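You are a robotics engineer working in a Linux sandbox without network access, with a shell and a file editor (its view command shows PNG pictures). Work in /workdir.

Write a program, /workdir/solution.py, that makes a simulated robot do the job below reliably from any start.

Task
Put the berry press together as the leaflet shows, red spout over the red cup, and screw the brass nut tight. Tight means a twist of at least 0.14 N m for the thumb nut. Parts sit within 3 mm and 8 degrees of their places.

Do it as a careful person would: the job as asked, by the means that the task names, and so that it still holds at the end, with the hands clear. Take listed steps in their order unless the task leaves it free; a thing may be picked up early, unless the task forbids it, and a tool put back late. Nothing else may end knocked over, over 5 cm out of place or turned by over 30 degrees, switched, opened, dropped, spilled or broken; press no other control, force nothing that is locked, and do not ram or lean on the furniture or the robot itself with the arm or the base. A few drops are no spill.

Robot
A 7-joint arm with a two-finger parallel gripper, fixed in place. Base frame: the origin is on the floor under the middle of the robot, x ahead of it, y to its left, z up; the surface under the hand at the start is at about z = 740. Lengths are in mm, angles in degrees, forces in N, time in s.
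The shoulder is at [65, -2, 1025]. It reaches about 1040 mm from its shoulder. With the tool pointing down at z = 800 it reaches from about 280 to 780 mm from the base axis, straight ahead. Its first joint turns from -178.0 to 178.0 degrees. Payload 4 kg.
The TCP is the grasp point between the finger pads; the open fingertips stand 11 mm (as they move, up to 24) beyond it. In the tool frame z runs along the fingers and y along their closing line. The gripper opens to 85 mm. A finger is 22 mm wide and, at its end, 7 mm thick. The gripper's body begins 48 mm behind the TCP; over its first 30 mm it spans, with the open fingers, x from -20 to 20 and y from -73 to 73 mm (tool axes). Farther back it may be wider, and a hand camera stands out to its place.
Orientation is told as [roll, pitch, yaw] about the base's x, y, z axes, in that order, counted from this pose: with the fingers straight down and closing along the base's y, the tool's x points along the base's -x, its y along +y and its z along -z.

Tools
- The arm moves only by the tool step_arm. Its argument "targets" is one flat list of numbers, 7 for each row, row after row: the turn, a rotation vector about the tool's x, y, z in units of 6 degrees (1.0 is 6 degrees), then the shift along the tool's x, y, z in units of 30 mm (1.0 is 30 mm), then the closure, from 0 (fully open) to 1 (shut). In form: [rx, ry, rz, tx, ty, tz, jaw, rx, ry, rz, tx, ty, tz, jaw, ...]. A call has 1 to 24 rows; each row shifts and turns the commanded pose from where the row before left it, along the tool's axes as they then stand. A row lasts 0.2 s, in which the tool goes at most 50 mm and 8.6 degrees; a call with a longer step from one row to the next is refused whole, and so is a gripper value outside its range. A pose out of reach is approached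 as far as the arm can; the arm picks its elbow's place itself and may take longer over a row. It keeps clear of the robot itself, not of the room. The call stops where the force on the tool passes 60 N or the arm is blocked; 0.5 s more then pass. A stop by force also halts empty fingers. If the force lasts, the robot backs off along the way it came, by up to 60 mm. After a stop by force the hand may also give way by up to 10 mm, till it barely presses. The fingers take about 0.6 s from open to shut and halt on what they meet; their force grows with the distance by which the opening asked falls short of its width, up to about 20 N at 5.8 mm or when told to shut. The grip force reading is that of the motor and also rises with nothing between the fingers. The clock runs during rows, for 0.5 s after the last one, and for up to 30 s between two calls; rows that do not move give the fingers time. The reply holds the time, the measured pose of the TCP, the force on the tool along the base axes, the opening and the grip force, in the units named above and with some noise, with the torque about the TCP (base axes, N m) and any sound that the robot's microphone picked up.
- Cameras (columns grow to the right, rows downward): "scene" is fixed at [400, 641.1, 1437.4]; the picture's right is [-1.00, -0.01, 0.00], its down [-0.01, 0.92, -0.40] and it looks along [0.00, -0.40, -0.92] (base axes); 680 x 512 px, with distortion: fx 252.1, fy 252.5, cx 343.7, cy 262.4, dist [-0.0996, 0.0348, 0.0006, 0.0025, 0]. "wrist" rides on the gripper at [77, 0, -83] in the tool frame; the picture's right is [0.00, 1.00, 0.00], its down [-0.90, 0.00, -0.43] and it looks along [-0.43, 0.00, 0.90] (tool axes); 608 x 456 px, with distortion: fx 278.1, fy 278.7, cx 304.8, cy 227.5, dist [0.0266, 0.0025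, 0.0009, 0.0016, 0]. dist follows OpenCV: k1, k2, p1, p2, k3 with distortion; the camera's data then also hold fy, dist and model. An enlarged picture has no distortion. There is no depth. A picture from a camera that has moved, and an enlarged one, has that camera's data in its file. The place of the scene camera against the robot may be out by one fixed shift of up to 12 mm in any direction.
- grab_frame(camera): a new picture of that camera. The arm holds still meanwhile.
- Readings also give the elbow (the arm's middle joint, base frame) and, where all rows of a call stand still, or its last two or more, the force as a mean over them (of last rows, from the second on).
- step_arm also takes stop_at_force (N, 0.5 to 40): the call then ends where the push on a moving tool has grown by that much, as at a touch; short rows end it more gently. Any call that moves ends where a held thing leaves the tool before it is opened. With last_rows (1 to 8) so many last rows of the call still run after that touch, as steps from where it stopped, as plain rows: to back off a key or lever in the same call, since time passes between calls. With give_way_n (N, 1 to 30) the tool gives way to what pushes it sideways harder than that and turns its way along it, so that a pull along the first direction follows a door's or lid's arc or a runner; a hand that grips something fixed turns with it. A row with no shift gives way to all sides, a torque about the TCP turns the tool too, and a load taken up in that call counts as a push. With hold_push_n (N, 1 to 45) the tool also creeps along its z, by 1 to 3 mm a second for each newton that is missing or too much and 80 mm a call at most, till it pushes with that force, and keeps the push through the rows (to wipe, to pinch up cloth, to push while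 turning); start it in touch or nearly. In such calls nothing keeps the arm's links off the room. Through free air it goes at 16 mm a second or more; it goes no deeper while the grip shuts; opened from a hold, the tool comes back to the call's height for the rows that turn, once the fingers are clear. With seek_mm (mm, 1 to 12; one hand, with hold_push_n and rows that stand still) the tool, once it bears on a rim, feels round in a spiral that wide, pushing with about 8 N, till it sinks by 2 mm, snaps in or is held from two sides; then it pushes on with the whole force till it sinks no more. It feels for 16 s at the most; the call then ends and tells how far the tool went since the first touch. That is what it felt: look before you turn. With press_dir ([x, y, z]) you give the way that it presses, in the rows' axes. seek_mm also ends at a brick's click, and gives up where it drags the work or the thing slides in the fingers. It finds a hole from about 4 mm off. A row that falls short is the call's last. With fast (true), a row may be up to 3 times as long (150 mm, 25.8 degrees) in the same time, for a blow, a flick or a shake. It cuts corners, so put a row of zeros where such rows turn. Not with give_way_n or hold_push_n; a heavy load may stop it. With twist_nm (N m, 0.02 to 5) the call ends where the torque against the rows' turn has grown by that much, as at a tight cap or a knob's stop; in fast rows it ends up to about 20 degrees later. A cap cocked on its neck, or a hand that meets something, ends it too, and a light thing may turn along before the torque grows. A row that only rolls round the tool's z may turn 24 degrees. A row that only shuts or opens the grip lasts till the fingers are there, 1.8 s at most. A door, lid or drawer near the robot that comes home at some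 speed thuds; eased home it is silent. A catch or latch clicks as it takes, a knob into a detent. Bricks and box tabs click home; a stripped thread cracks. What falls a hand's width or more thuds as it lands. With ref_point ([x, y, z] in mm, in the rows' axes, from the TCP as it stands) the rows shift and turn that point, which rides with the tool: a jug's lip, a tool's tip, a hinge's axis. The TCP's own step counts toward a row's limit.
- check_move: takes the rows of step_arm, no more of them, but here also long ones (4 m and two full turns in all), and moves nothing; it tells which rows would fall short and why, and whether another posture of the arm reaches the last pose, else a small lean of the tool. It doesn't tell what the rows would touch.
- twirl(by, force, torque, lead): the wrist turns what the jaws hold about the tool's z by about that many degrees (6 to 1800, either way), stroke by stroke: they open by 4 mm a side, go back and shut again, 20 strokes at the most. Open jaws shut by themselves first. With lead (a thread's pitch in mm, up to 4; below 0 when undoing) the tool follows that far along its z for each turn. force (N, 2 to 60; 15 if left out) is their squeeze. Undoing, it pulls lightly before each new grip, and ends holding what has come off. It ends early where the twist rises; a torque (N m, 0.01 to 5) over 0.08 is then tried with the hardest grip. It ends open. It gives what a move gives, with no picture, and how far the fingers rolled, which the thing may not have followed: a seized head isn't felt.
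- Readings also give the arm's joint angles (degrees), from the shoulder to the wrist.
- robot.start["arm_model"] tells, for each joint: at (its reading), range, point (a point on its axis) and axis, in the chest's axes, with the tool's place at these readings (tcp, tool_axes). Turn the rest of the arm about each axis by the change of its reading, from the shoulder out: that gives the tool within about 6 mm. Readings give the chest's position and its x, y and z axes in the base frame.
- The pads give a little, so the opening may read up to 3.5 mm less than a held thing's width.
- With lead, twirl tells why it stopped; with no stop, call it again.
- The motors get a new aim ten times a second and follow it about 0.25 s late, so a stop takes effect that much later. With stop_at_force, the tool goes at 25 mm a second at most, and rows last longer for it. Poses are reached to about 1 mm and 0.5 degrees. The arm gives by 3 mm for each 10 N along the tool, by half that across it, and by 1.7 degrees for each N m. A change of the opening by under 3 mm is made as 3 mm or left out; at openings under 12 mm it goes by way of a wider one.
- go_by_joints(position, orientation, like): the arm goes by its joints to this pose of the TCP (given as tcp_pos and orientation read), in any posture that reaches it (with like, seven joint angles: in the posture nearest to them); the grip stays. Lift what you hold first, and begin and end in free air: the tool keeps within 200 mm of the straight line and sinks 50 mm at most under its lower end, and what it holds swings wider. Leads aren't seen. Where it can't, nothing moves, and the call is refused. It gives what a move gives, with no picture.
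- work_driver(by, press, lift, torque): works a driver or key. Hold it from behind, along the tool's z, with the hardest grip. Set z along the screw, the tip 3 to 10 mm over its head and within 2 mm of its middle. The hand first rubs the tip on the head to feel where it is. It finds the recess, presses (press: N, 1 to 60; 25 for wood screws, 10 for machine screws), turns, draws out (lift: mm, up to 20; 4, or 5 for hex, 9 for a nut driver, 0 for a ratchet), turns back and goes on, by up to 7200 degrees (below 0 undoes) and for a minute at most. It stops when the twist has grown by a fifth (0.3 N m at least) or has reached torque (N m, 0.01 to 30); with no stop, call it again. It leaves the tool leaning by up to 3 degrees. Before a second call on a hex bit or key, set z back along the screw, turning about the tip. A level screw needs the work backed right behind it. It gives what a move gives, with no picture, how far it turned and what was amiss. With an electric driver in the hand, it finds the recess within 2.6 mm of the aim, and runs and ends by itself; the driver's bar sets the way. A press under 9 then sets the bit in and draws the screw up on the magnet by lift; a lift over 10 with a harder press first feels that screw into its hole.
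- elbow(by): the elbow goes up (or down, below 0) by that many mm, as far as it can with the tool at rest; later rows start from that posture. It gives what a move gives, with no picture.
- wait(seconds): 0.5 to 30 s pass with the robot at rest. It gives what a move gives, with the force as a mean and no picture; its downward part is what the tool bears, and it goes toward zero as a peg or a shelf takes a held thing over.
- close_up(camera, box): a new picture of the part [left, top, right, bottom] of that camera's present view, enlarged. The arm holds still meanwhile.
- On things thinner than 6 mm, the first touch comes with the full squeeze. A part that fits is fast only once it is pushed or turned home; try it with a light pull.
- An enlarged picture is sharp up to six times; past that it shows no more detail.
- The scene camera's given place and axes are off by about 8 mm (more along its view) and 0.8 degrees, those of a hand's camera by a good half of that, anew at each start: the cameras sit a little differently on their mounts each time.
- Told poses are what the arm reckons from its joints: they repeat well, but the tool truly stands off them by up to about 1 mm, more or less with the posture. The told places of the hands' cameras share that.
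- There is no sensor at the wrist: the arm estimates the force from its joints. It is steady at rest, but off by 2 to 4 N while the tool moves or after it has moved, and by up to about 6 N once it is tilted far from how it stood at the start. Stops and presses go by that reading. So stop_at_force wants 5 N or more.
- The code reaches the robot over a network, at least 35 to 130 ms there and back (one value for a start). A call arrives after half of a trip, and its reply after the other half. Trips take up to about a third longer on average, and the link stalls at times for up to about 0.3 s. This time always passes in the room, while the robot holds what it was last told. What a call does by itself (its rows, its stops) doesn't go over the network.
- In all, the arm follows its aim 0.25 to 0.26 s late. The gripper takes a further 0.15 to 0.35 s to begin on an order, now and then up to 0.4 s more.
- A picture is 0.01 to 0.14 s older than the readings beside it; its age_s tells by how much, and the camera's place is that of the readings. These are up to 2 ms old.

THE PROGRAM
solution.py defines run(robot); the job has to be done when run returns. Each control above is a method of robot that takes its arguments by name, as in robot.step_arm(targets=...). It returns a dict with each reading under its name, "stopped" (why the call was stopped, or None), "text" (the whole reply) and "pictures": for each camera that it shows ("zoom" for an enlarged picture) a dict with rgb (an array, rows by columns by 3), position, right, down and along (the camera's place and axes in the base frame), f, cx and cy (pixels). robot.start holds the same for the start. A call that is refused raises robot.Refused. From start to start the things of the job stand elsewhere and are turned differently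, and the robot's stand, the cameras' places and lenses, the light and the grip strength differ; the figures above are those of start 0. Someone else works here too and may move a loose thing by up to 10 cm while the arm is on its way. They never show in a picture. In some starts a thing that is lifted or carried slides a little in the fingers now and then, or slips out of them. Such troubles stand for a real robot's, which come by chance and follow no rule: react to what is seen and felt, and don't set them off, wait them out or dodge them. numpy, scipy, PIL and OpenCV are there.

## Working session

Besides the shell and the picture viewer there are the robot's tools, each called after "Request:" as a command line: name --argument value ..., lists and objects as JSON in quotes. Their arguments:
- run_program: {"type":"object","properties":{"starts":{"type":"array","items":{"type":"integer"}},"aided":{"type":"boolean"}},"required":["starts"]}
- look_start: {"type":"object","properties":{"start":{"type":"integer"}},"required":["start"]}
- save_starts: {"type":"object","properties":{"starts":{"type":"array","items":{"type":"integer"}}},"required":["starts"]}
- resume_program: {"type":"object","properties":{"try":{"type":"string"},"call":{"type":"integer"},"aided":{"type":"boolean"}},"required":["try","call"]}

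Start 0 reads:
time: 0.0
tcp_pos: [176.9, 424.8, 1005.4]
orientation: [0.0, 0.0, -0.1]
ft_force: [0.0, 0.0, 0.0]
wrist_torque: [0.0, 0.0, 0.0]
grip_width: 85.2
gripper_force: 0.1
joint angles: [70.5, 20.3, -5.5, 89.4, 2.0, 70.5, 103.6]
elbow: [112.9, 135.1, 1420.1]
chest position: [-0.0, -0.2, 1024.9]
chest axes: [[1.0, -0.0002, 0.0], [0.0002, 1.0, 0.0], [0.0, 0.0, 1.0]]
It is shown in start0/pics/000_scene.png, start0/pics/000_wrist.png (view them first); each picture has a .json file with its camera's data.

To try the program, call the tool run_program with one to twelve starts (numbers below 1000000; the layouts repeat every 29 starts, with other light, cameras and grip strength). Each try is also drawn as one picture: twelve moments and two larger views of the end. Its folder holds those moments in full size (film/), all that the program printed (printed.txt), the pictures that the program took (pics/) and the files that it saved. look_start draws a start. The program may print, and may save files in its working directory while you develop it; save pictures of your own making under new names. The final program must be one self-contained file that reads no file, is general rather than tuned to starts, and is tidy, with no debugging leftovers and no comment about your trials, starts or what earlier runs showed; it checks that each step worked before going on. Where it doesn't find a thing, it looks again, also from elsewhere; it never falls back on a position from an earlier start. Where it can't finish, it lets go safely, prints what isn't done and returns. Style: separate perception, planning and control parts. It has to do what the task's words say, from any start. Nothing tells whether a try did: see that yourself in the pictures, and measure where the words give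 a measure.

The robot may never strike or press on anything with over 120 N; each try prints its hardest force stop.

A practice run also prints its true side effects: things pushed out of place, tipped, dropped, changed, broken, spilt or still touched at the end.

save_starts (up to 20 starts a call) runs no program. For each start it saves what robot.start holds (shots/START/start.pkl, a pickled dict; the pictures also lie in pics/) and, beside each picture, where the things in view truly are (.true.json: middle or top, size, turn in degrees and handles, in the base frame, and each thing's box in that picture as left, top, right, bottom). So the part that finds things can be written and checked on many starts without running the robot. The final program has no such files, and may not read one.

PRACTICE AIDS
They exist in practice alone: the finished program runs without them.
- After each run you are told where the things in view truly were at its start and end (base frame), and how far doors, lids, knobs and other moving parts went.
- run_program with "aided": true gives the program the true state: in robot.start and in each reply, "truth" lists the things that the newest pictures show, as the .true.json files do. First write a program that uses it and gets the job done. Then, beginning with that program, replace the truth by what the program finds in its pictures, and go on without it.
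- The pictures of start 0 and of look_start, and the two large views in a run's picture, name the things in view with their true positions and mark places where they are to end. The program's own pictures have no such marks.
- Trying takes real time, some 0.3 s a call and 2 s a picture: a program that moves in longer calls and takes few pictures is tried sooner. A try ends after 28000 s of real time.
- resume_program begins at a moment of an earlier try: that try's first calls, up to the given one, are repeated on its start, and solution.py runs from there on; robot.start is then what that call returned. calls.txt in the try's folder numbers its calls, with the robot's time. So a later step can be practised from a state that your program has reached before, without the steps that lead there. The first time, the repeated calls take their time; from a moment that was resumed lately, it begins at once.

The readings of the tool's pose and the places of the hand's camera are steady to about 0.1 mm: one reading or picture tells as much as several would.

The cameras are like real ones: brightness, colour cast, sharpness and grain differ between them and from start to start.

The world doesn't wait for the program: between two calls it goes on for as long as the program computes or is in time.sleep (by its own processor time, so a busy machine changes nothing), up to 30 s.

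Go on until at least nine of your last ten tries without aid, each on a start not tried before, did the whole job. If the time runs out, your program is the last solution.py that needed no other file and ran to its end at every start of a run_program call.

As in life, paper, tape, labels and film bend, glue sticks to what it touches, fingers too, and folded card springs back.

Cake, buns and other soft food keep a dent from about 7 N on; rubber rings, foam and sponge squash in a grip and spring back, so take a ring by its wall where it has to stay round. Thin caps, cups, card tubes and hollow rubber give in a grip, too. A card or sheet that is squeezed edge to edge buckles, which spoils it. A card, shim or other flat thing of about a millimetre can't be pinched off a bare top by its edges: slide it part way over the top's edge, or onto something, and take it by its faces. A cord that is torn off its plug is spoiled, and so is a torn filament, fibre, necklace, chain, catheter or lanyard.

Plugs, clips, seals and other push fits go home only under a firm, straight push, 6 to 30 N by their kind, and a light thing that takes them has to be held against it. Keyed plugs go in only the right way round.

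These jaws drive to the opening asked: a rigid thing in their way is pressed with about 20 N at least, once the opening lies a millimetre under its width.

```bash
cd /workdir; ls -laR . | head -50; cat start0/pics/*.json; nproc; free -g; python3 -c "import cv2, scipy, numpy; print(cv2.__version__, scipy.__version__, numpy.__version__)"
```

```text
.:
total 16
drwxr-xr-x  4 agent agent 4096 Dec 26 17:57 .
drwxr-xr-x 22 root  root  4096 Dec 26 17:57 ..
drwxr-xr-x  2 agent agent 4096 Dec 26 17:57 pics
drwxr-xr-x  3 agent agent 4096 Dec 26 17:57 start0

./pics:
total 8
drwxr-xr-x 2 agent agent 4096 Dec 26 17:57 .
drwxr-xr-x 4 agent agent 4096 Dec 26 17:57 ..

./start0:
total 12
drwxr-xr-x 3 agent agent 4096 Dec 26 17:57 .
drwxr-xr-x 4 agent agent 4096 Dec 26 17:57 ..
drwxr-xr-x 2 agent agent 4096 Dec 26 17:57 pics

./start0/pics:
total 972
drwxr-xr-x 2 agent agent   4096 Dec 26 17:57 .
drwxr-xr-x 3 agent agent   4096 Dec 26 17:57 ..
-rw-r--r-- 1 agent agent    270 Jan  1  1970 000_scene.json
-rw-r--r-- 1 agent agent 585757 Jan  1  1970 000_scene.png
-rw-r--r-- 1 agent agent    267 Jan  1  1970 000_wrist.json
-rw-r--r-- 1 agent agent 385509 Jan  1  1970 000_wrist.png
{"position": [400.0, 641.1, 1437.4], "right": [-1.0, -0.0077, 0.0], "down": [-0.007, 0.9171, -0.3986], "along": [0.0031, -0.3986, -0.9171], "f": 252.1, "cx": 343.7, "cy": 262.4, "fy": 252.5, "dist": [-0.0996, 0.0348, 0.0006, 0.0025, 0], "model": "radial", "age_s": 0.04}{"position": [100.0, 424.9, 1087.9], "right": [0.0001, 1.0, -0.0007], "down": [0.9028, 0.0002, 0.43], "along": [0.43, -0.0007, -0.9028], "f": 278.1, "cx": 304.8, "cy": 227.5, "fy": 278.7, "dist": [0.0266, 0.0025, 0.0009, 0.0016, 0], "model": "radial", "age_s": 0.047}2
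               total        used        free      shared  buff/cache   available
Mem:               3           0           3           0           0           3
Swap:              0           0           0
4.12.0 1.16.1 2.3.5
```

View /workdir/start0/pics/000_scene.png

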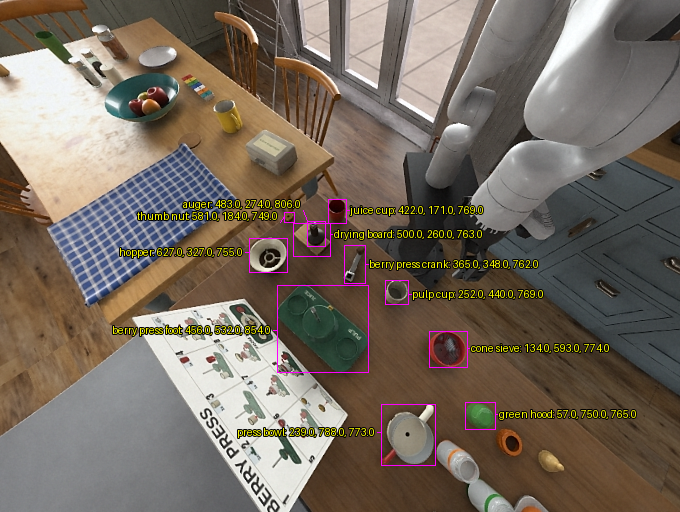

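View /workdir/start0/pics/000_wrist.png

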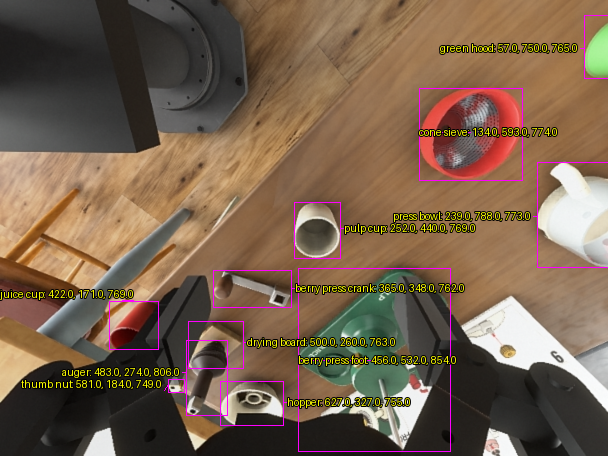

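Request:
save_starts --starts '[0,1,2,3,4,5,6,7,8,9,10,11,12,13,14]'

```text
shots/0: start.pkl, pics/000_scene.true.json, pics/000_wrist.true.json
shots/1: start.pkl, pics/000_scene.true.json, pics/000_wrist.true.json
shots/2: start.pkl, pics/000_scene.true.json, pics/000_wrist.true.json
shots/3: start.pkl, pics/000_scene.true.json, pics/000_wrist.true.json
shots/4: start.pkl, pics/000_scene.true.json, pics/000_wrist.true.json
shots/5: start.pkl, pics/000_scene.true.json, pics/000_wrist.true.json
shots/6: start.pkl, pics/000_scene.true.json, pics/000_wrist.true.json
shots/7: start.pkl, pics/000_scene.true.json, pics/000_wrist.true.json
shots/8: start.pkl, pics/000_scene.true.json, pics/000_wrist.true.json
shots/9: start.pkl, pics/000_scene.true.json, pics/000_wrist.true.json
shots/10: start.pkl, pics/000_scene.true.json, pics/000_wrist.true.json
shots/11: start.pkl, pics/000_scene.true.json, pics/000_wrist.true.json
shots/12: start.pkl, pics/000_scene.true.json, pics/000_wrist.true.json
shots/13: start.pkl, pics/000_scene.true.json, pics/000_wrist.true.json
shots/14: start.pkl, pics/000_scene.true.json, pics/000_wrist.true.json
```

```bash
cd /workdir; cat > solution.py <<'EOF'
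import numpy as np
def run(robot):
    s = robot.start
    print({k:(v if k not in('pictures',) else list(v)) for k,v in s.items()})
    for box in ([130,290,360,512],[140,295,270,400],[200,330,330,440],[170,380,300,490],[230,390,360,500],[270,280,380,375],[240,190,360,290],[370,320,500,470]):
        r = robot.close_up(camera='scene', box=box)
        print(r['text'])
        print({k:(v if k!='rgb' else v.shape) for k,v in r['pictures']['zoom'].items()})
EOF
```

```text
(no output)
```

Request:
run_program --starts '[0]' --aided true

```text
start 0: the program ran to its end; ended at 1 s after 8 calls; force stops 0; side effects: none; picture: runs/002_start0/film.png
truly, at the start (base frame, mm): berry press foot middle [456.0, 532.0, 854.0], turned -40.0 degrees; pulp cup middle [252.0, 440.0, 769.0], turned -169.0 degrees; juice cup middle [422.0, 171.0, 769.0], turned -15.0 degrees; press bowl middle [239.0, 788.0, 773.0], turned 43.0 degrees; cone sieve middle [134.0, 593.0, 774.0], turned -71.0 degrees; auger middle [483.0, 274.0, 806.0], turned -42.0 degrees; hopper middle [627.0, 327.0, 755.0], turned -90.0 degrees; berry press crank middle [365.0, 348.0, 762.0], turned -113.0 degrees; thumb nut middle [581.0, 184.0, 749.0], turned 152.0 degrees; green hood middle [57.0, 750.0, 765.0], turned -45.0 degrees; drying board middle [500.0, 260.0, 763.0], turned -42.0 degrees
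truly, at the end (base frame, mm): berry press foot middle [456.0, 532.0, 854.0], turned -40.0 degrees; pulp cup middle [252.0, 440.0, 769.0], turned -169.0 degrees; juice cup middle [422.0, 171.0, 769.0], turned -15.0 degrees; press bowl middle [239.0, 788.0, 773.0], turned 43.0 degrees; cone sieve middle [134.0, 593.0, 774.0], turned -71.0 degrees; auger middle [483.0, 274.0, 806.0], turned -42.0 degrees; hopper middle [627.0, 327.0, 755.0], turned -90.0 degrees; berry press crank middle [365.0, 348.0, 762.0], turned -113.0 degrees; thumb nut middle [581.0, 184.0, 749.0], turned 152.0 degrees; green hood middle [57.0, 750.0, 765.0], turned -45.0 degrees; drying board middle [500.0, 260.0, 763.0], turned -42.0 degrees
[-1.0, 0.0011, -0.0001], [0.0011, 1.0, 0.0003], [0.0001, 0.0003, -1.0]]}}
2.13 times; it has an f, cx and cy of its own
{'position': array([ 400. ,  641.1, 1437.4]), 'right': array([-1.    , -0.0077,  0.    ]), 'down': array([-0.007 ,  0.9171, -0.3986]), 'along': array([ 0.0031, -0.3986, -0.9171]), 'f': 537.6, 'cx': 568.8, 'cy': -59.0, 'age_s': 0.033, 'rgb': (513, 680, 3)}
4.47 times; it has an f, cx and cy of its own
{'position': array([ 400. ,  641.1, 1437.4]), 'right': array([-1.    , -0.0077,  0.    ]), 'down': array([-0.007 ,  0.9171, -0.3986]), 'along': array([ 0.0031, -0.3986, -0.9171]), 'f': 1126.2, 'cx': 998.2, 'cy': -147.2, 'age_s': 0.036, 'rgb': (513, 680, 3)}
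4.22 times; it has an f, cx and cy of its own
{'position': array([ 400. ,  641.1, 1437.4]), 'right': array([-1.    , -0.0077,  0.    ]), 'down': array([-0.007 ,  0.9171, -0.3986]), 'along': array([ 0.0031, -0.3986, -0.9171]), 'f': 1064.5, 'cx': 695.1, 'cy': -287.0, 'age_s': 0.026, 'rgb': (513, 680, 3)}
4.11 times; it has an f, cx and cy of its own
{'position': array([ 400. ,  641.1, 1437.4]), 'right': array([-1.    , -0.0077,  0.    ]), 'down': array([-0.007 ,  0.9171, -0.3986]), 'along': array([ 0.0031, -0.3986, -0.9171]), 'f': 1035.8, 'cx': 819.6, 'cy': -494.0, 'age_s': 0.049, 'rgb': (513, 680, 3)}
4.11 times; it has an f, cx and cy of its own
{'position': array([ 400. ,  641.1, 1437.4]), 'right': array([-1.    , -0.0077,  0.    ]), 'down': array([-0.007 ,  0.9171, -0.3986]), 'along': array([ 0.0031, -0.3986, -0.9171]), 'f': 1035.8, 'cx': 558.8, 'cy': -535.9, 'age_s': 0.029, 'rgb': (513, 680, 3)}
5.24 times; it has an f, cx and cy of its own
{'position': array([ 400. ,  641.1, 1437.4]), 'right': array([-1.    , -0.0077,  0.    ]), 'down': array([-0.007 ,  0.9171, -0.3986]), 'along': array([ 0.0031, -0.3986, -0.9171]), 'f': 1319.8, 'cx': 442.3, 'cy': -92.1, 'age_s': 0.029, 'rgb': (513, 680, 3)}
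5.01 times; it has an f, cx and cy of its own
{'position': array([ 400. ,  641.1, 1437.4]), 'right': array([-1.    , -0.0077,  0.    ]), 'down': array([-0.007 ,  0.9171, -0.3986]), 'along': array([ 0.0031, -0.3986, -0.9171]), 'f': 1262.7, 'cx': 566.0, 'cy': 372.2, 'age_s': 0.052, 'rgb': (513, 680, 3)}
3.14 times; it has an f, cx and cy of its own
{'position': array([ 400. ,  641.1, 1437.4]), 'right': array([-1.    , -0.0077,  0.    ]), 'down': array([-0.007 ,  0.9171, -0.3986]), 'along': array([ 0.0031, -0.3986, -0.9171]), 'f': 790.5, 'cx': 37.5, 'cy': -181.5, 'age_s': 0.032, 'rgb': (513, 680, 3)}
```

```bash
cd /workdir; ls -R runs | head -50; cat runs/002_start0/printed.txt | head -c 7000; echo; cat shots/0/pics/000_scene.true.json
```

```text
runs:
002_start0

runs/002_start0:
calls.txt
film
film.png
pics
printed.txt
solution.py

runs/002_start0/film:
00_0s.png
01_0s.png
02_0s.png
03_0s.png
04_0s.png
05_0s.png
06_1s.png
07_1s.png
08_1s.png
09_1s.png
10_1s.png
11_1s.png

runs/002_start0/pics:
000_scene.json
000_scene.png
000_wrist.json
000_wrist.png
001_zoom.json
001_zoom.png
002_zoom.json
002_zoom.png
003_zoom.json
003_zoom.png
004_zoom.json
004_zoom.png
005_zoom.json
005_zoom.png
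006_zoom.json
006_zoom.png
007_zoom.json
007_zoom.png
008_zoom.json
008_zoom.png
{'stopped': None, 'text': 'time: 0.0\ntcp_pos: [176.9, 424.8, 1005.4]\norientation: [0.0, 0.0, -0.1]\nft_force: [0.0, 0.0, 0.0]\nwrist_torque: [0.0, 0.0, 0.0]\ngrip_width: 85.2\ngripper_force: 0.1\njoint angles: [70.5, 20.3, -5.5, 89.4, 2.0, 70.5, 103.6]\nelbow: [112.9, 135.1, 1420.1]\nchest position: [-0.0, -0.2, 1024.9]\nchest axes: [[1.0, -0.0002, 0.0], [0.0002, 1.0, 0.0], [0.0, 0.0, 1.0]]', 'time': 0.0, 'tcp_pos': [176.9, 424.8, 1005.4], 'orientation': [0.0, 0.0, -0.1], 'ft_force': [0.0, 0.0, 0.0], 'wrist_torque': [0.0, 0.0, 0.0], 'grip_width': 85.2, 'gripper_force': 0.1, 'joint angles': [70.5, 20.3, -5.5, 89.4, 2.0, 70.5, 103.6], 'elbow': [112.9, 135.1, 1420.1], 'chest position': [-0.0, -0.2, 1024.9], 'chest axes': [[1.0, -0.0002, 0.0], [0.0002, 1.0, 0.0], [0.0, 0.0, 1.0]], 'truth': [{'name': 'berry press foot', 'centre': [456.0, 532.0, 854.0], 'size': [256.0, 124.0, 228.0], 'yaw': -40.0, 'tilt': 0, 'foot_top_z': [740.0, 968.0]}, {'name': 'pulp cup', 'centre': [252.0, 440.0, 769.0], 'size': [56.0, 56.0, 58.0], 'yaw': -169.0, 'tilt': 0, 'foot_top_z': [740.0, 798.0]}, {'name': 'juice cup', 'centre': [422.0, 171.0, 769.0], 'size': [56.0, 56.0, 58.0], 'yaw': -15.0, 'tilt': 0, 'foot_top_z': [740.0, 798.0]}, {'name': 'press bowl', 'centre': [239.0, 788.0, 773.0], 'size': [179.0, 92.0, 66.0], 'yaw': 43.0, 'tilt': 0, 'foot_top_z': [740.0, 806.0]}, {'name': 'cone sieve', 'centre': [134.0, 593.0, 774.0], 'size': [83.0, 83.0, 68.0], 'yaw': -71.0, 'tilt': 0, 'foot_top_z': [740.0, 808.0]}, {'name': 'auger', 'centre': [483.0, 274.0, 806.0], 'size': [61.0, 58.0, 108.0], 'yaw': -42.0, 'tilt': 0, 'foot_top_z': [752.0, 860.0]}, {'name': 'hopper', 'centre': [627.0, 327.0, 755.0], 'size': [112.0, 112.0, 31.0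], 'yaw': -90.0, 'tilt': 0, 'foot_top_z': [740.0, 771.0]}, {'name': 'berry press crank', 'centre': [365.0, 348.0, 762.0], 'size': [110.0, 26.0, 45.0], 'yaw': -113.0, 'tilt': 0, 'foot_top_z': [740.0, 785.0]}, {'name': 'thumb nut', 'centre': [581.0, 184.0, 749.0], 'size': [29.0, 29.0, 19.0], 'yaw': 152.0, 'tilt': 0, 'foot_top_z': [740.0, 759.0]}, {'name': 'green hood', 'centre': [57.0, 750.0, 765.0], 'size': [55.0, 55.0, 50.0], 'yaw': -45.0, 'tilt': 0, 'foot_top_z': [740.0, 790.0]}, {'name': 'drying board', 'centre': [500.0, 260.0, 763.0], 'size': [110.0, 60.0, 47.0], 'yaw': -42.0, 'tilt': 0, 'foot_top_z': [740.0, 787.0]}], 'pictures': ['scene', 'wrist'], 'arm_model': {'at': [70.55, 20.25, -5.5, 89.37, 2.02, 70.46, 103.55], 'range': [[-175.0, 175.0], [-126.0, 126.0], [-175.0, 175.0], [2.0, 145.0], [-175.0, 175.0], [-117.0, 117.0], [-175.0, 175.0]], 'point': [[60.0, 0.0, -128.4], [65.1, -1.8, 0.0], [95.3, 64.7, 197.4], [113.4, 135.0, 395.0], [153.5, 327.5, 325.5], [176.8, 424.6, 290.1], [176.7, 424.6, 122.7]], 'axis': [[0.0, 0.0, 1.0], [-0.9429, 0.3331, 0.0], [-0.1153, -0.3264, -0.9382], [-0.9685, 0.2467, 0.0332], [-0.2219, -0.916, 0.3341], [-0.9719, 0.2354, -0.0001], [-0.0001, -0.0003, 1.0]], 'slides': [False, False, False, False, False, False, False], 'tcp': [176.7, 424.7, -19.4], 'tool_axes': [[-1.0, 0.0011, -0.0001], [0.0011, 1.0, 0.0003], [0.0001, 0.0003, -1.0]]}}
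2.13 times; it has an f, cx and cy of its own
{'position': array([ 400. ,  641.1, 1437.4]), 'right': array([-1.    , -0.0077,  0.    ]), 'down': array([-0.007 ,  0.9171, -0.3986]), 'along': array([ 0.0031, -0.3986, -0.9171]), 'f': 537.6, 'cx': 568.8, 'cy': -59.0, 'age_s': 0.033, 'rgb': (513, 680, 3)}
4.47 times; it has an f, cx and cy of its own
{'position': array([ 400. ,  641.1, 1437.4]), 'right': array([-1.    , -0.0077,  0.    ]), 'down': array([-0.007 ,  0.9171, -0.3986]), 'along': array([ 0.0031, -0.3986, -0.9171]), 'f': 1126.2, 'cx': 998.2, 'cy': -147.2, 'age_s': 0.036, 'rgb': (513, 680, 3)}
4.22 times; it has an f, cx and cy of its own
{'position': array([ 400. ,  641.1, 1437.4]), 'right': array([-1.    , -0.0077,  0.    ]), 'down': array([-0.007 ,  0.9171, -0.3986]), 'along': array([ 0.0031, -0.3986, -0.9171]), 'f': 1064.5, 'cx': 695.1, 'cy': -287.0, 'age_s': 0.026, 'rgb': (513, 680, 3)}
4.11 times; it has an f, cx and cy of its own
{'position': array([ 400. ,  641.1, 1437.4]), 'right': array([-1.    , -0.0077,  0.    ]), 'down': array([-0.007 ,  0.9171, -0.3986]), 'along': array([ 0.0031, -0.3986, -0.9171]), 'f': 1035.8, 'cx': 819.6, 'cy': -494.0, 'age_s': 0.049, 'rgb': (513, 680, 3)}
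4.11 times; it has an f, cx and cy of its own
{'position': array([ 400. ,  641.1, 1437.4]), 'right': array([-1.    , -0.0077,  0.    ]), 'down': array([-0.007 ,  0.9171, -0.3986]), 'along': array([ 0.0031, -0.3986, -0.9171]), 'f': 1035.8, 'cx': 558.8, 'cy': -535.9, 'age_s': 0.029, 'rgb': (513, 680, 3)}
5.24 times; it has an f, cx and cy of its own
{'position': array([ 400. ,  641.1, 1437.4]), 'right': array([-1.    , -0.0077,  0.    ]), 'down': array([-0.007 ,  0.9171, -0.3986]), 'along': array([ 0.0031, -0.3986, -0.9171]), 'f': 1319.8, 'cx': 442.3, 'cy': -92.1, 'age_s': 0.029, 'rgb': (513, 680, 3)}
5.01 times; it has an f, cx and cy of its own
{'position': array([ 400. ,  641.1, 1437.4]), 'right': array([-1.    , -0.0077,  0.    ]), 'down': array([-0.007 ,  0.9171, -0.3986]), 'along': array([ 0.0031, -0.3986, -0.9171]), 'f': 1262.7, 'cx': 566.0, 'cy': 372.2, 'age_s': 0.052, 'rgb': (513, 680, 3)}
3.14 times; it has an f, cx and cy of its own
{'position': array([ 400. ,  641.1, 1437.4]), 'right': array([-1.    , -0.0077,  0.    ]), 'down': array([-0.007 ,  0.9171, -0.3986]), 'along': array([ 0.0031, -0.3986, -0.9171]), 'f': 790.5, 'cx': 37.5, 'cy': -181.5, 'age_s': 0.032, 'rgb': (513, 680, 3)}

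{"time_s": 0.0, "things": [{"name": "berry press foot", "centre": [456.0, 532.0, 854.0], "size": [256.0, 124.0, 228.0], "yaw": -40.0, "tilt": 0, "foot_top_z": [740.0, 968.0], "box": [277, 285, 368, 372]}, {"name": "pulp cup", "centre": [252.0, 440.0, 769.0], "size": [56.0, 56.0, 58.0], "yaw": -169.0, "tilt": 0, "foot_top_z": [740.0, 798.0], "box": [385, 280, 408, 304]}, {"name": "juice cup", "centre": [422.0, 171.0, 769.0], "size": [56.0, 56.0, 58.0], "yaw": -15.0, "tilt": 0, "foot_top_z": [740.0, 798.0], "box": [328, 199, 346, 223]}, {"name": "press bowl", "centre": [239.0, 788.0, 773.0], "size": [179.0, 92.0, 66.0], "yaw": 43.0, "tilt": 0, "foot_top_z": [740.0, 806.0], "box": [381, 404, 435, 465]}, {"name": "cone sieve", "centre": [134.0, 593.0, 774.0], "size": [83.0, 83.0, 68.0], "yaw": -71.0, "tilt": 0, "foot_top_z": [740.0, 808.0], "box": [429, 331, 467, 367]}, {"name": "auger", "centre": [483.0, 274.0, 806.0], "size": [61.0, 58.0, 108.0], "yaw": -42.0, "tilt": 0, "foot_top_z": [752.0, 860.0], "box": [307, 221, 325, 246]}, {"name": "hopper", "centre": [627.0, 327.0, 755.0], "size": [112.0, 112.0, 31.0], "yaw": -90.0, "tilt": 0, "foot_top_z": [740.0, 771.0], "box": [249, 238, 287, 272]}, {"name": "berry press crank", "centre": [365.0, 348.0, 762.0], "size": [110.0, 26.0, 45.0], "yaw": -113.0, "tilt": 0, "foot_top_z": [740.0, 785.0], "box": [344, 245, 365, 283]}, {"name": "thumb nut", "centre": [581.0, 184.0, 749.0], "size": [29.0, 29.0, 19.0], "yaw": 152.0, "tilt": 0, "foot_top_z": [740.0, 759.0], "box": [284, 212, 294, 222]}, {"name": "green hood", "centre": [57.0, 750.0, 765.0], "size": [55.0, 55.0, 50.0], "yaw": -45.0, "tilt": 0, "foot_top_z": [740.0, 790.0], "box": [465, 402, 495, 429]}, {"name": "drying board", "centre": [500.0, 260.0, 763.0], "size": [110.0, 60.0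, 47.0], "yaw": -42.0, "tilt": 0, "foot_top_z": [740.0, 787.0], "box": [293, 223, 330, 256]}]}
```

View /workdir/runs/002_start0/film.png

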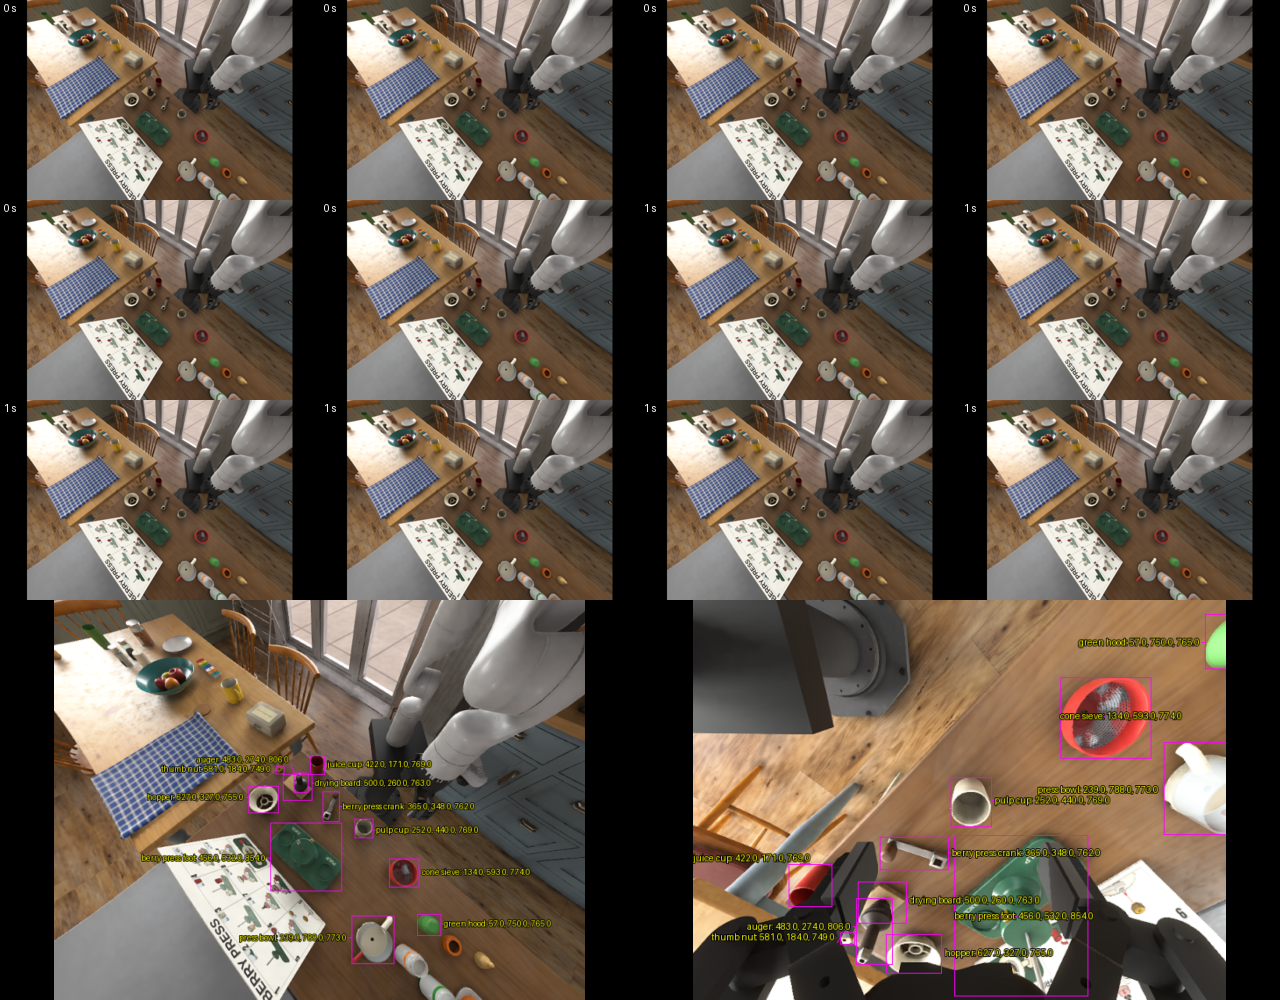

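View /workdir/runs/002_start0/pics/001_zoom.png

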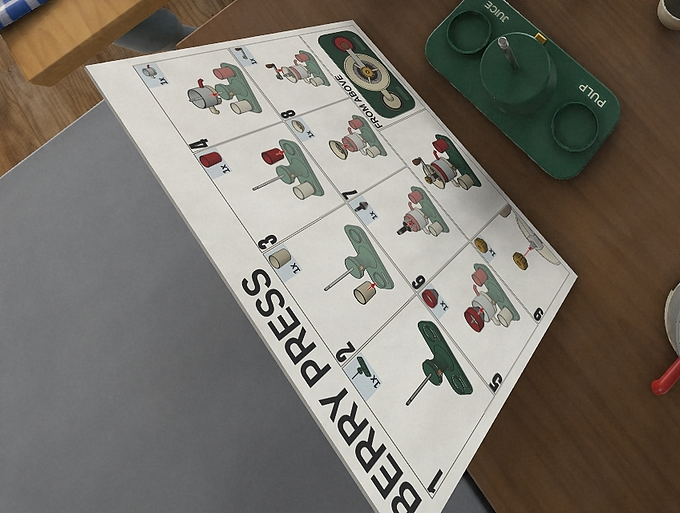

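View /workdir/runs/002_start0/pics/006_zoom.png

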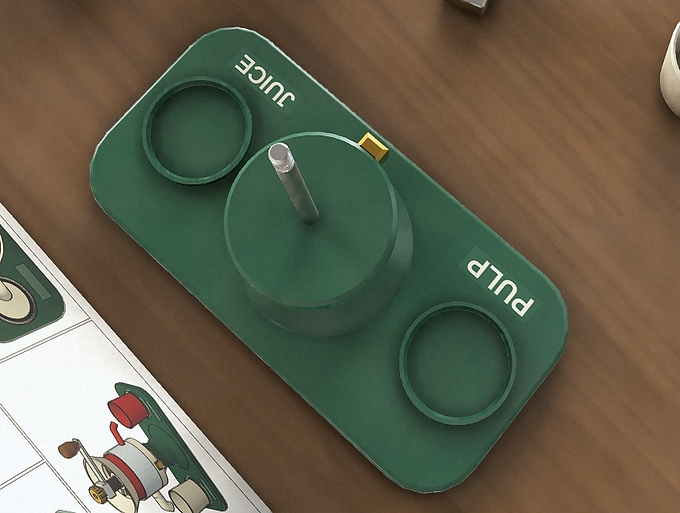

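View /workdir/runs/002_start0/pics/007_zoom.png

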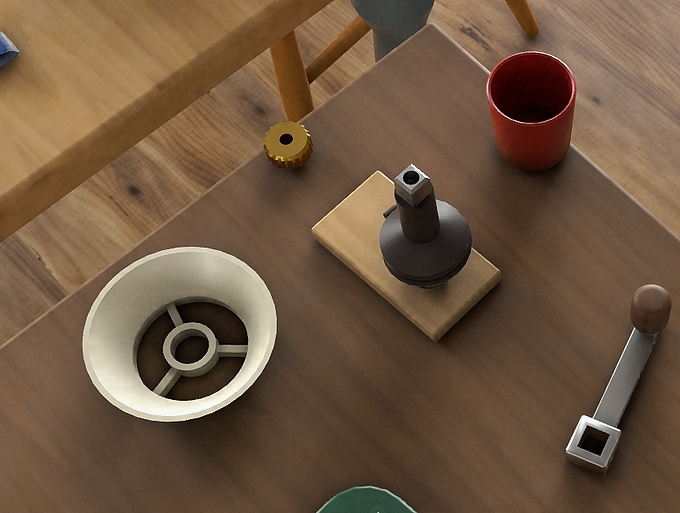

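View /workdir/runs/002_start0/pics/008_zoom.png

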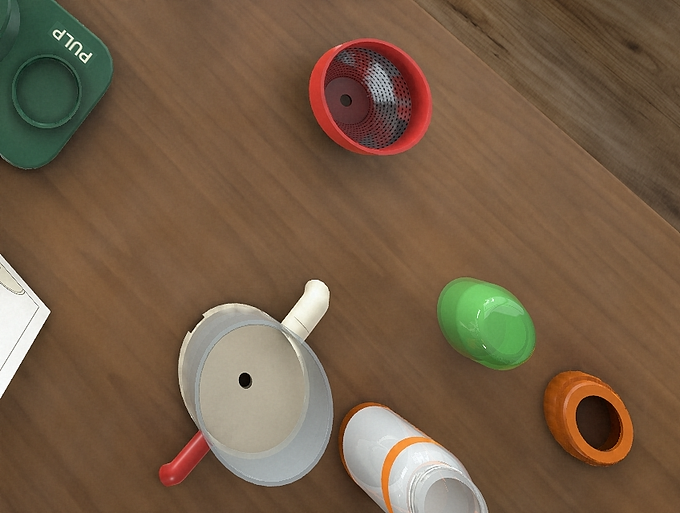

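```bash
cd /workdir; mkdir -p dev view; cat > dev/a.py <<'EOF'
import json,glob
for s in range(15):
    d={}
    for c in ('wrist','scene'):
        for t in json.load(open(f'shots/{s}/pics/000_{c}.true.json'))['things']: d[t['name']]=t
    import pickle
    st=pickle.load(open(f'shots/{s}/start.pkl','rb'))
    print('start',s,st['tcp_pos'],st['orientation'],st['chest position'],st['joint angles'], 'cam',st['pictures']['scene']['position'],st['pictures']['scene']['along'],st['pictures']['scene']['f'],st['pictures']['scene']['rgb'].shape,st['pictures']['wrist']['f'],st['pictures']['wrist']['rgb'].shape)
    for n,t in d.items(): print('    ',n,[int(x) for x in t['centre']],[int(x) for x in t['size']],int(t['yaw']),t['tilt'] or '')
EOF
python3 dev/a.py | head -100
cat > dev/m.py <<'EOF'
import cv2,numpy as np
ims=[cv2.resize(cv2.imread(f'shots/{s}/pics/000_scene.png'),(640,480)) for s in range(1,13)]
cv2.imwrite('view/m1.png',np.vstack([np.hstack(ims[i*3:i*3+3]) for i in range(2)]))
cv2.imwrite('view/m2.png',np.vstack([np.hstack(ims[i*3:i*3+3]) for i in range(2,4)]))
EOF
python3 dev/m.py
```

```text
start 0 [176.9, 424.8, 1005.4] [0.0, 0.0, -0.1] [-0.0, -0.2, 1024.9] [70.5, 20.3, -5.5, 89.4, 2.0, 70.5, 103.6] cam [ 400.   641.1 1437.4] [ 0.0031 -0.3986 -0.9171] 252.1 (512, 680, 3) 278.1 (456, 608, 3)
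     berry press foot [456, 532, 854] [256, 124, 228] -40 
     pulp cup [252, 440, 769] [56, 56, 58] -169 
     juice cup [422, 171, 769] [56, 56, 58] -15 
     press bowl [239, 788, 773] [179, 92, 66] 43 
     cone sieve [134, 593, 774] [83, 83, 68] -71 
     auger [483, 274, 806] [61, 58, 108] -42 
     hopper [627, 327, 755] [112, 112, 31] -90 
     berry press crank [365, 348, 762] [110, 26, 45] -113 
     thumb nut [581, 184, 749] [29, 29, 19] 152 
     green hood [57, 750, 765] [55, 55, 50] -45 
     drying board [500, 260, 763] [110, 60, 47] -42 
start 1 [295.9, 379.0, 1067.5] [0.1, 0.0, 0.0] [-0.3, 0.1, 1024.8] [57.7, 18.7, -0.3, 79.7, 0.1, 81.5, 122.0] cam [  62.7  644.  1280.4] [ 0.5638 -0.2663 -0.7818] 319.1 (512, 680, 3) 278.1 (456, 608, 3)
     berry press foot [477, 535, 854] [256, 124, 228] -44 
     pulp cup [232, 539, 769] [56, 56, 58] -141 
     juice cup [380, 417, 769] [56, 56, 58] 91 
     press bowl [278, 785, 773] [179, 92, 66] 53 
     cone sieve [167, 621, 774] [83, 83, 68] 80 
     auger [480, 163, 794] [61, 58, 108] 48 
     hopper [655, 371, 755] [112, 112, 31] -143 
     berry press crank [313, 484, 762] [110, 26, 45] 61 
     thumb nut [584, 300, 749] [29, 29, 19] 130 
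     drying board [520, 220, 763] [110, 60, 47] -19 
start 2 [459.5, -13.0, 1061.7] [0.0, 0.0, 0.0] [-0.0, 0.1, 1025.0] [125.4, -44.8, 79.1, 90.8, 44.2, 97.1, 136.2] cam [  53.8  637.6 1439.7] [ 0.1688 -0.5528 -0.8161] 267.7 (512, 680, 3) 278.1 (456, 608, 3)
     berry press foot [399, 472, 854] [256, 124, 228] -47 
     pulp cup [306, 378, 769] [56, 56, 58] -9 
     juice cup [405, 145, 769] [56, 56, 58] -123 
     press bowl [216, 647, 773] [179, 92, 66] 135 
     cone sieve [102, 519, 774] [83, 83, 68] -33 
     auger [375, 291, 794] [61, 58, 108] -170 
     hopper [573, 337, 755] [112, 112, 31] -118 
     berry press crank [206, 365, 762] [110, 26, 45] -36 
     thumb nut [624, 224, 749] [29, 29, 19] 54 Traceback (most recent call last):
  File "/workdir/dev/a.py", line 9, in <module>
    for n,t in d.items(): print('    ',n,[int(x) for x in t['centre']],[int(x) for x in t['size']],int(t['yaw']),t['tilt'] or '')
                                                                                        ~^^^^^^^^
KeyError: 'size'
```

View /workdir/view/m1.png

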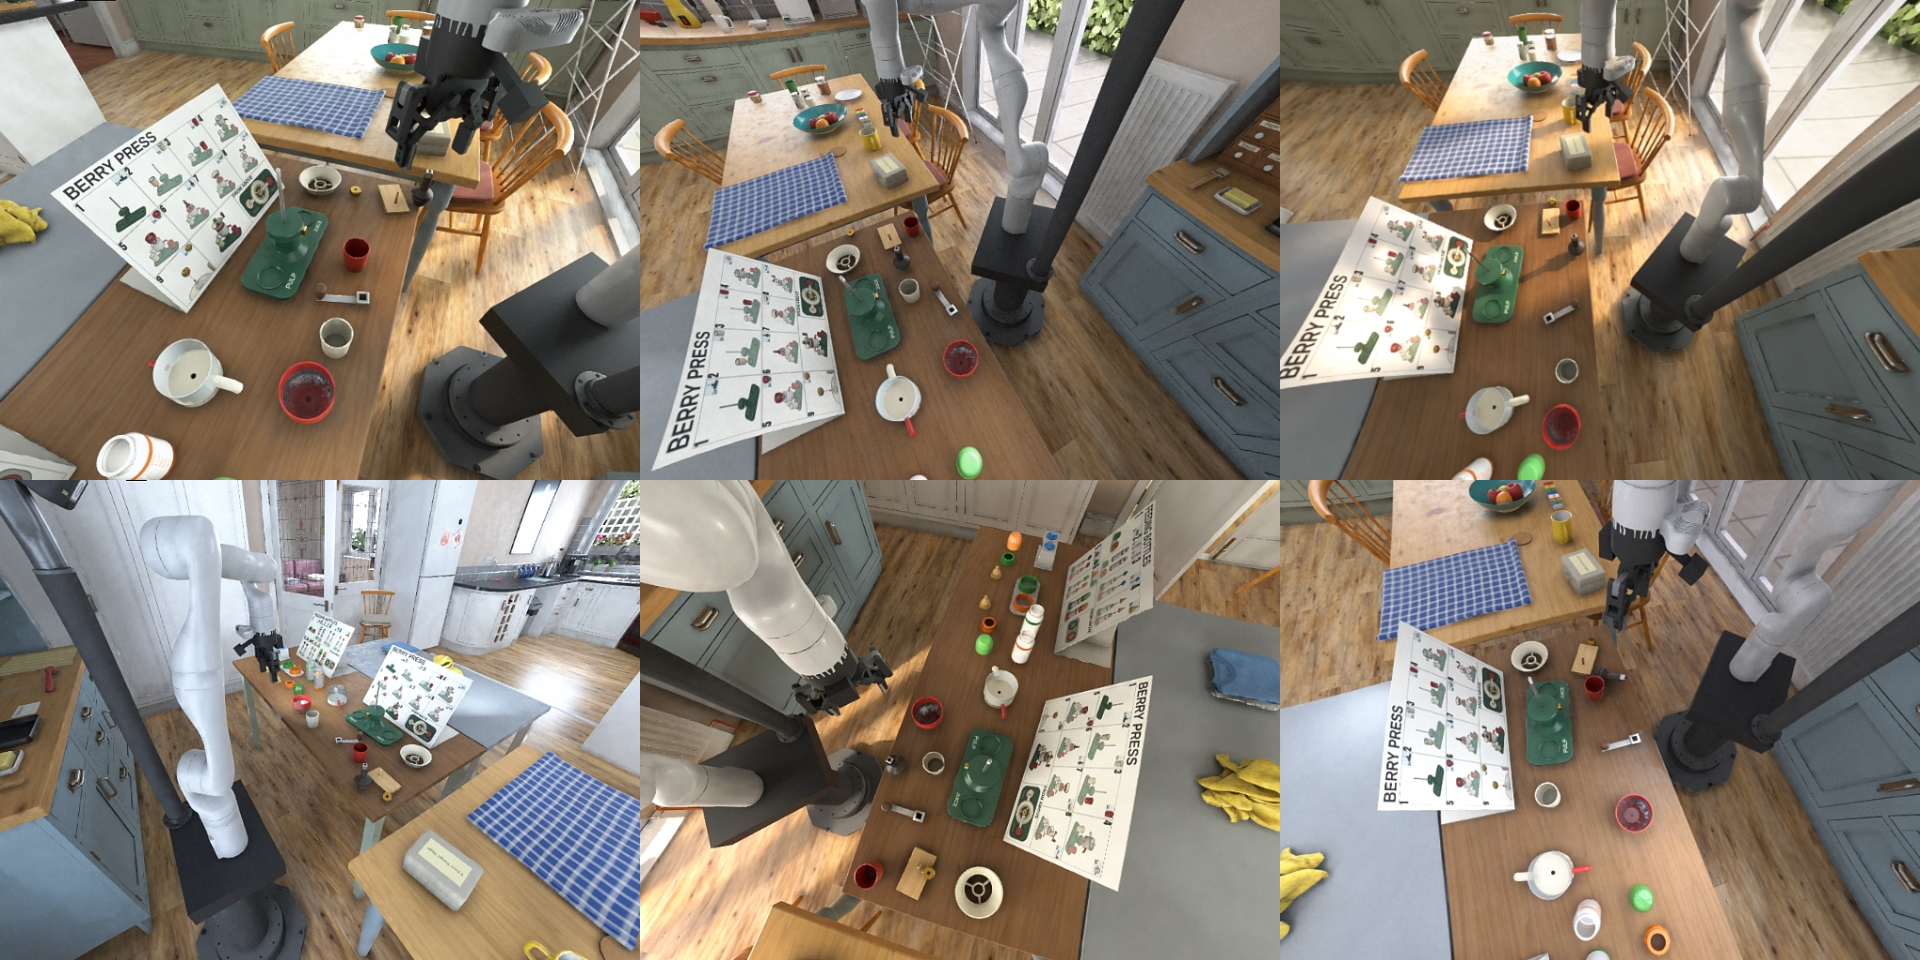

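```bash
cd /workdir; cat > dev/a.py <<'EOF'
import json,glob,sys,pickle
for s in map(int,sys.argv[1:]):
    d={}
    for c in ('wrist','scene'):
        for t in json.load(open(f'shots/{s}/pics/000_{c}.true.json'))['things']: d[t['name']]=t
    st=pickle.load(open(f'shots/{s}/start.pkl','rb'))
    print('start',s,st['tcp_pos'],st['orientation'],st['joint angles'], 'cam',st['pictures']['scene']['position'],st['pictures']['scene']['f'],st['pictures']['wrist']['f'])
    o=[]
    for n,t in d.items():
        if 'size' not in t: o.append(str(t)); continue
        o.append(f"{n.replace('berry press ','')}{[int(x) for x in t['centre']]}y{int(t['yaw'])}"+(f" TILT{t['tilt']} {t['size']}" if t['tilt'] else '')+(f" z0={t['foot_top_z'][0]}" if t['foot_top_z'][0]!=740 else ''))
    print('   ',' '.join(o).replace(', ',','))
EOF
python3 dev/a.py 1 2 3 4 5 6 7 8 9 10 11 12 13 14
```

```text
start 1 [295.9, 379.0, 1067.5] [0.1, 0.0, 0.0] [57.7, 18.7, -0.3, 79.7, 0.1, 81.5, 122.0] cam [  62.7  644.  1280.4] 319.1 278.1
    foot[477,535,854]y-44 pulp cup[232,539,769]y-141 juice cup[380,417,769]y91 press bowl[278,785,773]y53 cone sieve[167,621,774]y80 auger[480,163,794]y48 hopper[655,371,755]y-143 crank[313,484,762]y61 thumb nut[584,300,749]y130 drying board[520,220,763]y-19
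start 2 [459.5, -13.0, 1061.7] [0.0, 0.0, 0.0] [125.4, -44.8, 79.1, 90.8, 44.2, 97.1, 136.2] cam [  53.8  637.6 1439.7] 267.7 278.1
    foot[399,472,854]y-47 pulp cup[306,378,769]y-9 juice cup[405,145,769]y-123 press bowl[216,647,773]y135 cone sieve[102,519,774]y-33 auger[375,291,794]y-170 hopper[573,337,755]y-118 crank[206,365,762]y-36 thumb nut[624,224,749]y54 {'name': 'egg box lid','centre': [630.0,-106.0,814.0],'moves': 'turns','axis': [0.82,-0.57,0.0],'pivot': [598.0,-150.0,791.0],'now': -0.0,'shut_open': [0.0,150.0],'box': [243,162,284,196]} egg box[629,-106,773]y145 z0=755.0 drying board[479,192,763]y-45
start 3 [459.4, 25.5, 1060.1] [0.0, 0.0, 0.0] [-44.9, 43.0, -95.2, 87.8, 43.0, 95.1, 132.6] cam [  57.   491.6 1438.4] 252.1 278.1
    foot[476,496,854]y-51 pulp cup[133,539,769]y93 juice cup[470,152,769]y-120 press bowl[219,724,773]y54 cone sieve[63,633,774]y44 auger[359,258,794]y-124 hopper[655,338,755]y118 crank[256,436,762]y-112 thumb nut[569,166,754]y-45 TILT90 [29.0,29.0,19.0] {'name': 'egg box lid','centre': [665.0,-70.0,814.0],'moves': 'turns','axis': [0.82,-0.57,0.0],'pivot': [634.0,-115.0,791.0],'now': -0.0,'shut_open': [0.0,150.0],'box': [296,141,332,176]} egg box[665,-71,773]y145 z0=755.0 drying board[515,228,763]y-45
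start 4 [344.4, 304.5, 1056.8] [0.0, 0.0, 0.0] [46.6, 15.0, -0.3, 86.9, 0.1, 78.1, 133.1] cam [  59.4 -484.9 1444.3] 292.8 278.1
    foot[746,202,854]y-85 pulp cup[538,359,769]y171 juice cup[575,81,769]y68 press bowl[744,470,773]y-118 cone sieve[548,473,774]y-107 auger[497,-34,794]y140 hopper[745,-36,755]y-149 crank[603,181,762]y-28 thumb nut[534,-114,753]y-109 TILT41 [29.0,29.0,19.0] z0=733.0
start 5 [136.2, 438.5, 1039.2] [0.0, 0.0, -0.1] [80.4, 19.3, 0.7, 84.2, -0.3, 76.5, 100.2] cam [ 393.8  503.5 1436.7] 273.2 278.1
    foot[341,600,854]y-47 pulp cup[255,504,769]y-27 juice cup[418,239,769]y107 press bowl[153,774,773]y-22 cone sieve[124,553,774]y-46 auger[209,414,794]y-56 hopper[581,452,755]y-54 crank[324,375,762]y-135 thumb nut[485,366,761]y84 z0=752.0
start 6 [351.0, 296.4, 1103.8] [0.1, 0.0, -0.1] [44.4, 14.0, -1.2, 79.6, 0.2, 86.4, 134.3] cam [ 223.9  642.1 1437.9] 287.3 278.1
    foot[504,438,854]y-56 pulp cup[388,617,769]y55 juice cup[431,301,769]y63 press bowl[293,762,773]y-145 cone sieve[188,560,774]y61 auger[413,245,772]y-132 TILT67 [61.0,58.0,108.0] z0=716.0 hopper[666,287,755]y148 crank[297,407,762]y44 thumb nut[530,141,752]y57 TILT23 [29.0,29.0,19.0] z0=735.0 drying board[516,206,763]y-75
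start 7 [361.3, 282.9, 1035.8] [0.0, -0.1, 0.0] [37.0, 15.5, -7.9, 90.3, 2.2, 74.2, 134.8] cam [ 396.8  643.4 1436.8] 371.8 278.1
    foot[435,513,854]y-45 pulp cup[163,643,769]y-15 juice cup[359,376,769]y134 press bowl[260,745,773]y154 cone sieve[111,503,774]y102 auger[450,168,794]y146 hopper[586,326,755]y-147 crank[262,475,762]y173 thumb nut[609,206,749]y-83 drying board[499,210,763]y-40
start 8 [363.7, 245.2, 1078.4] [0.0, 0.0, 0.0] [25.0, 11.8, -17.2, 87.8, 3.5, 80.9, 137.5] cam [ 397.8  499.3 1435.6] 325.8 278.1
    foot[489,529,854]y-46 pulp cup[228,595,769]y-37 juice cup[341,389,769]y-130 press bowl[289,704,773]y-28 cone sieve[294,512,774]y51 auger[595,150,763]y92 TILT109 [61.0,58.0,108.0] z0=709.0 hopper[651,344,755]y-3 crank[430,346,762]y86 thumb nut[503,157,749]y-177 drying board[529,273,763]y-49
start 9 [267.4, 374.3, 1027.9] [0.1, 0.0, 0.0] [59.2, 17.5, -2.3, 88.9, 0.7, 73.5, 118.5] cam [ 390.4  641.4 1440.1] 348.8 278.1
    foot[314,489,854]y131 pulp cup[174,435,769]y-174 juice cup[284,319,769]y11 press bowl[162,670,773]y39 cone sieve[-9,670,774]y136 auger[358,243,806]y-45 z0=752.0 hopper[482,355,755]y127 crank[80,485,762]y49 thumb nut[462,227,749]y80 drying board[373,228,763]y-45 leaflet[457,679,873]y-46
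start 10 [223.5, 402.1, 1033.6] [0.0, 0.0, 0.0] [65.7, 18.1, -2.8, 87.0, 0.9, 74.9, 111.4] cam [ 218.7  644.  1436.4] 365.9 278.1
    foot[405,451,854]y-38 pulp cup[144,379,769]y-36 juice cup[207,443,769]y-39 press bowl[159,633,773]y5 cone sieve[63,471,774]y175 auger[317,173,794]y72 hopper[566,284,755]y-18 crank[323,335,762]y-19 thumb nut[378,231,749]y-147 leaflet[522,600,873]y-45 drying board[444,157,763]y-45
start 11 [104.9, 361.3, 1094.4] [0.0, 0.0, 0.0] [80.0, 7.2, -3.2, 89.8, 0.4, 83.0, 96.9] cam [ 394.1  495.2 1436.8] 264.6 278.1
    foot[448,603,854]y-43 pulp cup[447,385,769]y-24 juice cup[286,402,769]y145 press bowl[222,729,773]y-40 cone sieve[217,553,774]y12 auger[474,219,794]y-109 hopper[613,393,755]y150 crank[340,482,762]y111 thumb nut[361,315,749]y22
start 12 [-20.5, 459.2, 1031.8] [0.0, 0.0, 0.0] [95.1, 22.7, -7.1, 80.7, 2.8, 76.7, 77.7] cam [ 218.   646.8 1435.9] 318.3 278.1
    foot[327,601,854]y-50 pulp cup[173,561,769]y68 juice cup[321,377,769]y-11 press bowl[186,822,773]y-125 cone sieve[91,633,774]y25 auger[392,215,794]y129 hopper[506,379,755]y-11 crank[251,439,762]y65 thumb nut[222,502,749]y-125 green hood[-14,820,765]y-45
start 13 [240.1, 392.5, 1010.6] [0.0, 0.0, 0.0] [64.1, 18.7, -1.5, 90.5, 0.5, 70.8, 114.3] cam [  59.9  653.7 1438.1] 264.1 278.1
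    foot[307,565,854]y-47 pulp cup[178,523,769]y60 juice cup[166,404,769]y121 press bowl[109,801,773]y-138 cone sieve[87,590,774]y139 auger[336,246,794]y121 hopper[499,386,755]y-24 crank[-18,551,762]y-58 thumb nut[554,294,749]y132 drying board[394,291,763]y-20 leaflet[499,686,873]y-48
start 14 [8.7, 458.8, 1038.1] [-0.1, -0.1, 0.1] [94.9, 21.7, -2.1, 80.8, 0.9, 77.5, 83.1] cam [ 218.2  499.1 1435.6] 354.9 278.1
    foot[363,503,854]y-49 pulp cup[159,516,769]y-35 juice cup[304,321,769]y-148 press bowl[188,703,773]y-130 cone sieve[33,544,774]y-115 auger[332,208,794]y170 hopper[541,316,755]y57 crank[232,428,762]y-84 thumb nut[442,271,749]y-100 green hood[21,714,765]y-45 orange feeding bottle[110,795,799]y-45 orange screw ring[-46,774,750]y-45
```

```bash
cd /workdir; cat > solution.py <<'EOF'
import numpy as np, cv2
def proj(p,X):
    d=np.array(X,float)-p['position']
    x,y=d@p['right']/(d@p['along']),d@p['down']/(d@p['along'])
    k1,k2,p1,p2,k3=p.get('dist',[0]*5); r2=x*x+y*y; g=1+k1*r2+k2*r2*r2
    return p['cx']+p['f']*x*g,p['cy']+p['f']*y*g
def run(robot):
    s = robot.start
    p=s['pictures']['scene']
    if abs(s['tcp_pos'][0]-295.9)<2:
        for box in ([50,120,190,230],[130,90,270,200],[90,190,230,300],[170,150,310,260],[130,230,270,340]):
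            robot.close_up(camera='scene', box=box)
        return
    for t in s['truth']:
        if t['name'] in('auger','thumb nut'):
            u,v=proj(p,t['centre'])
            robot.close_up(camera='scene', box=[int(u-56),int(v-42),int(u+56),int(v+42)])
            print(t)
EOF
```

```text
(no output)
```

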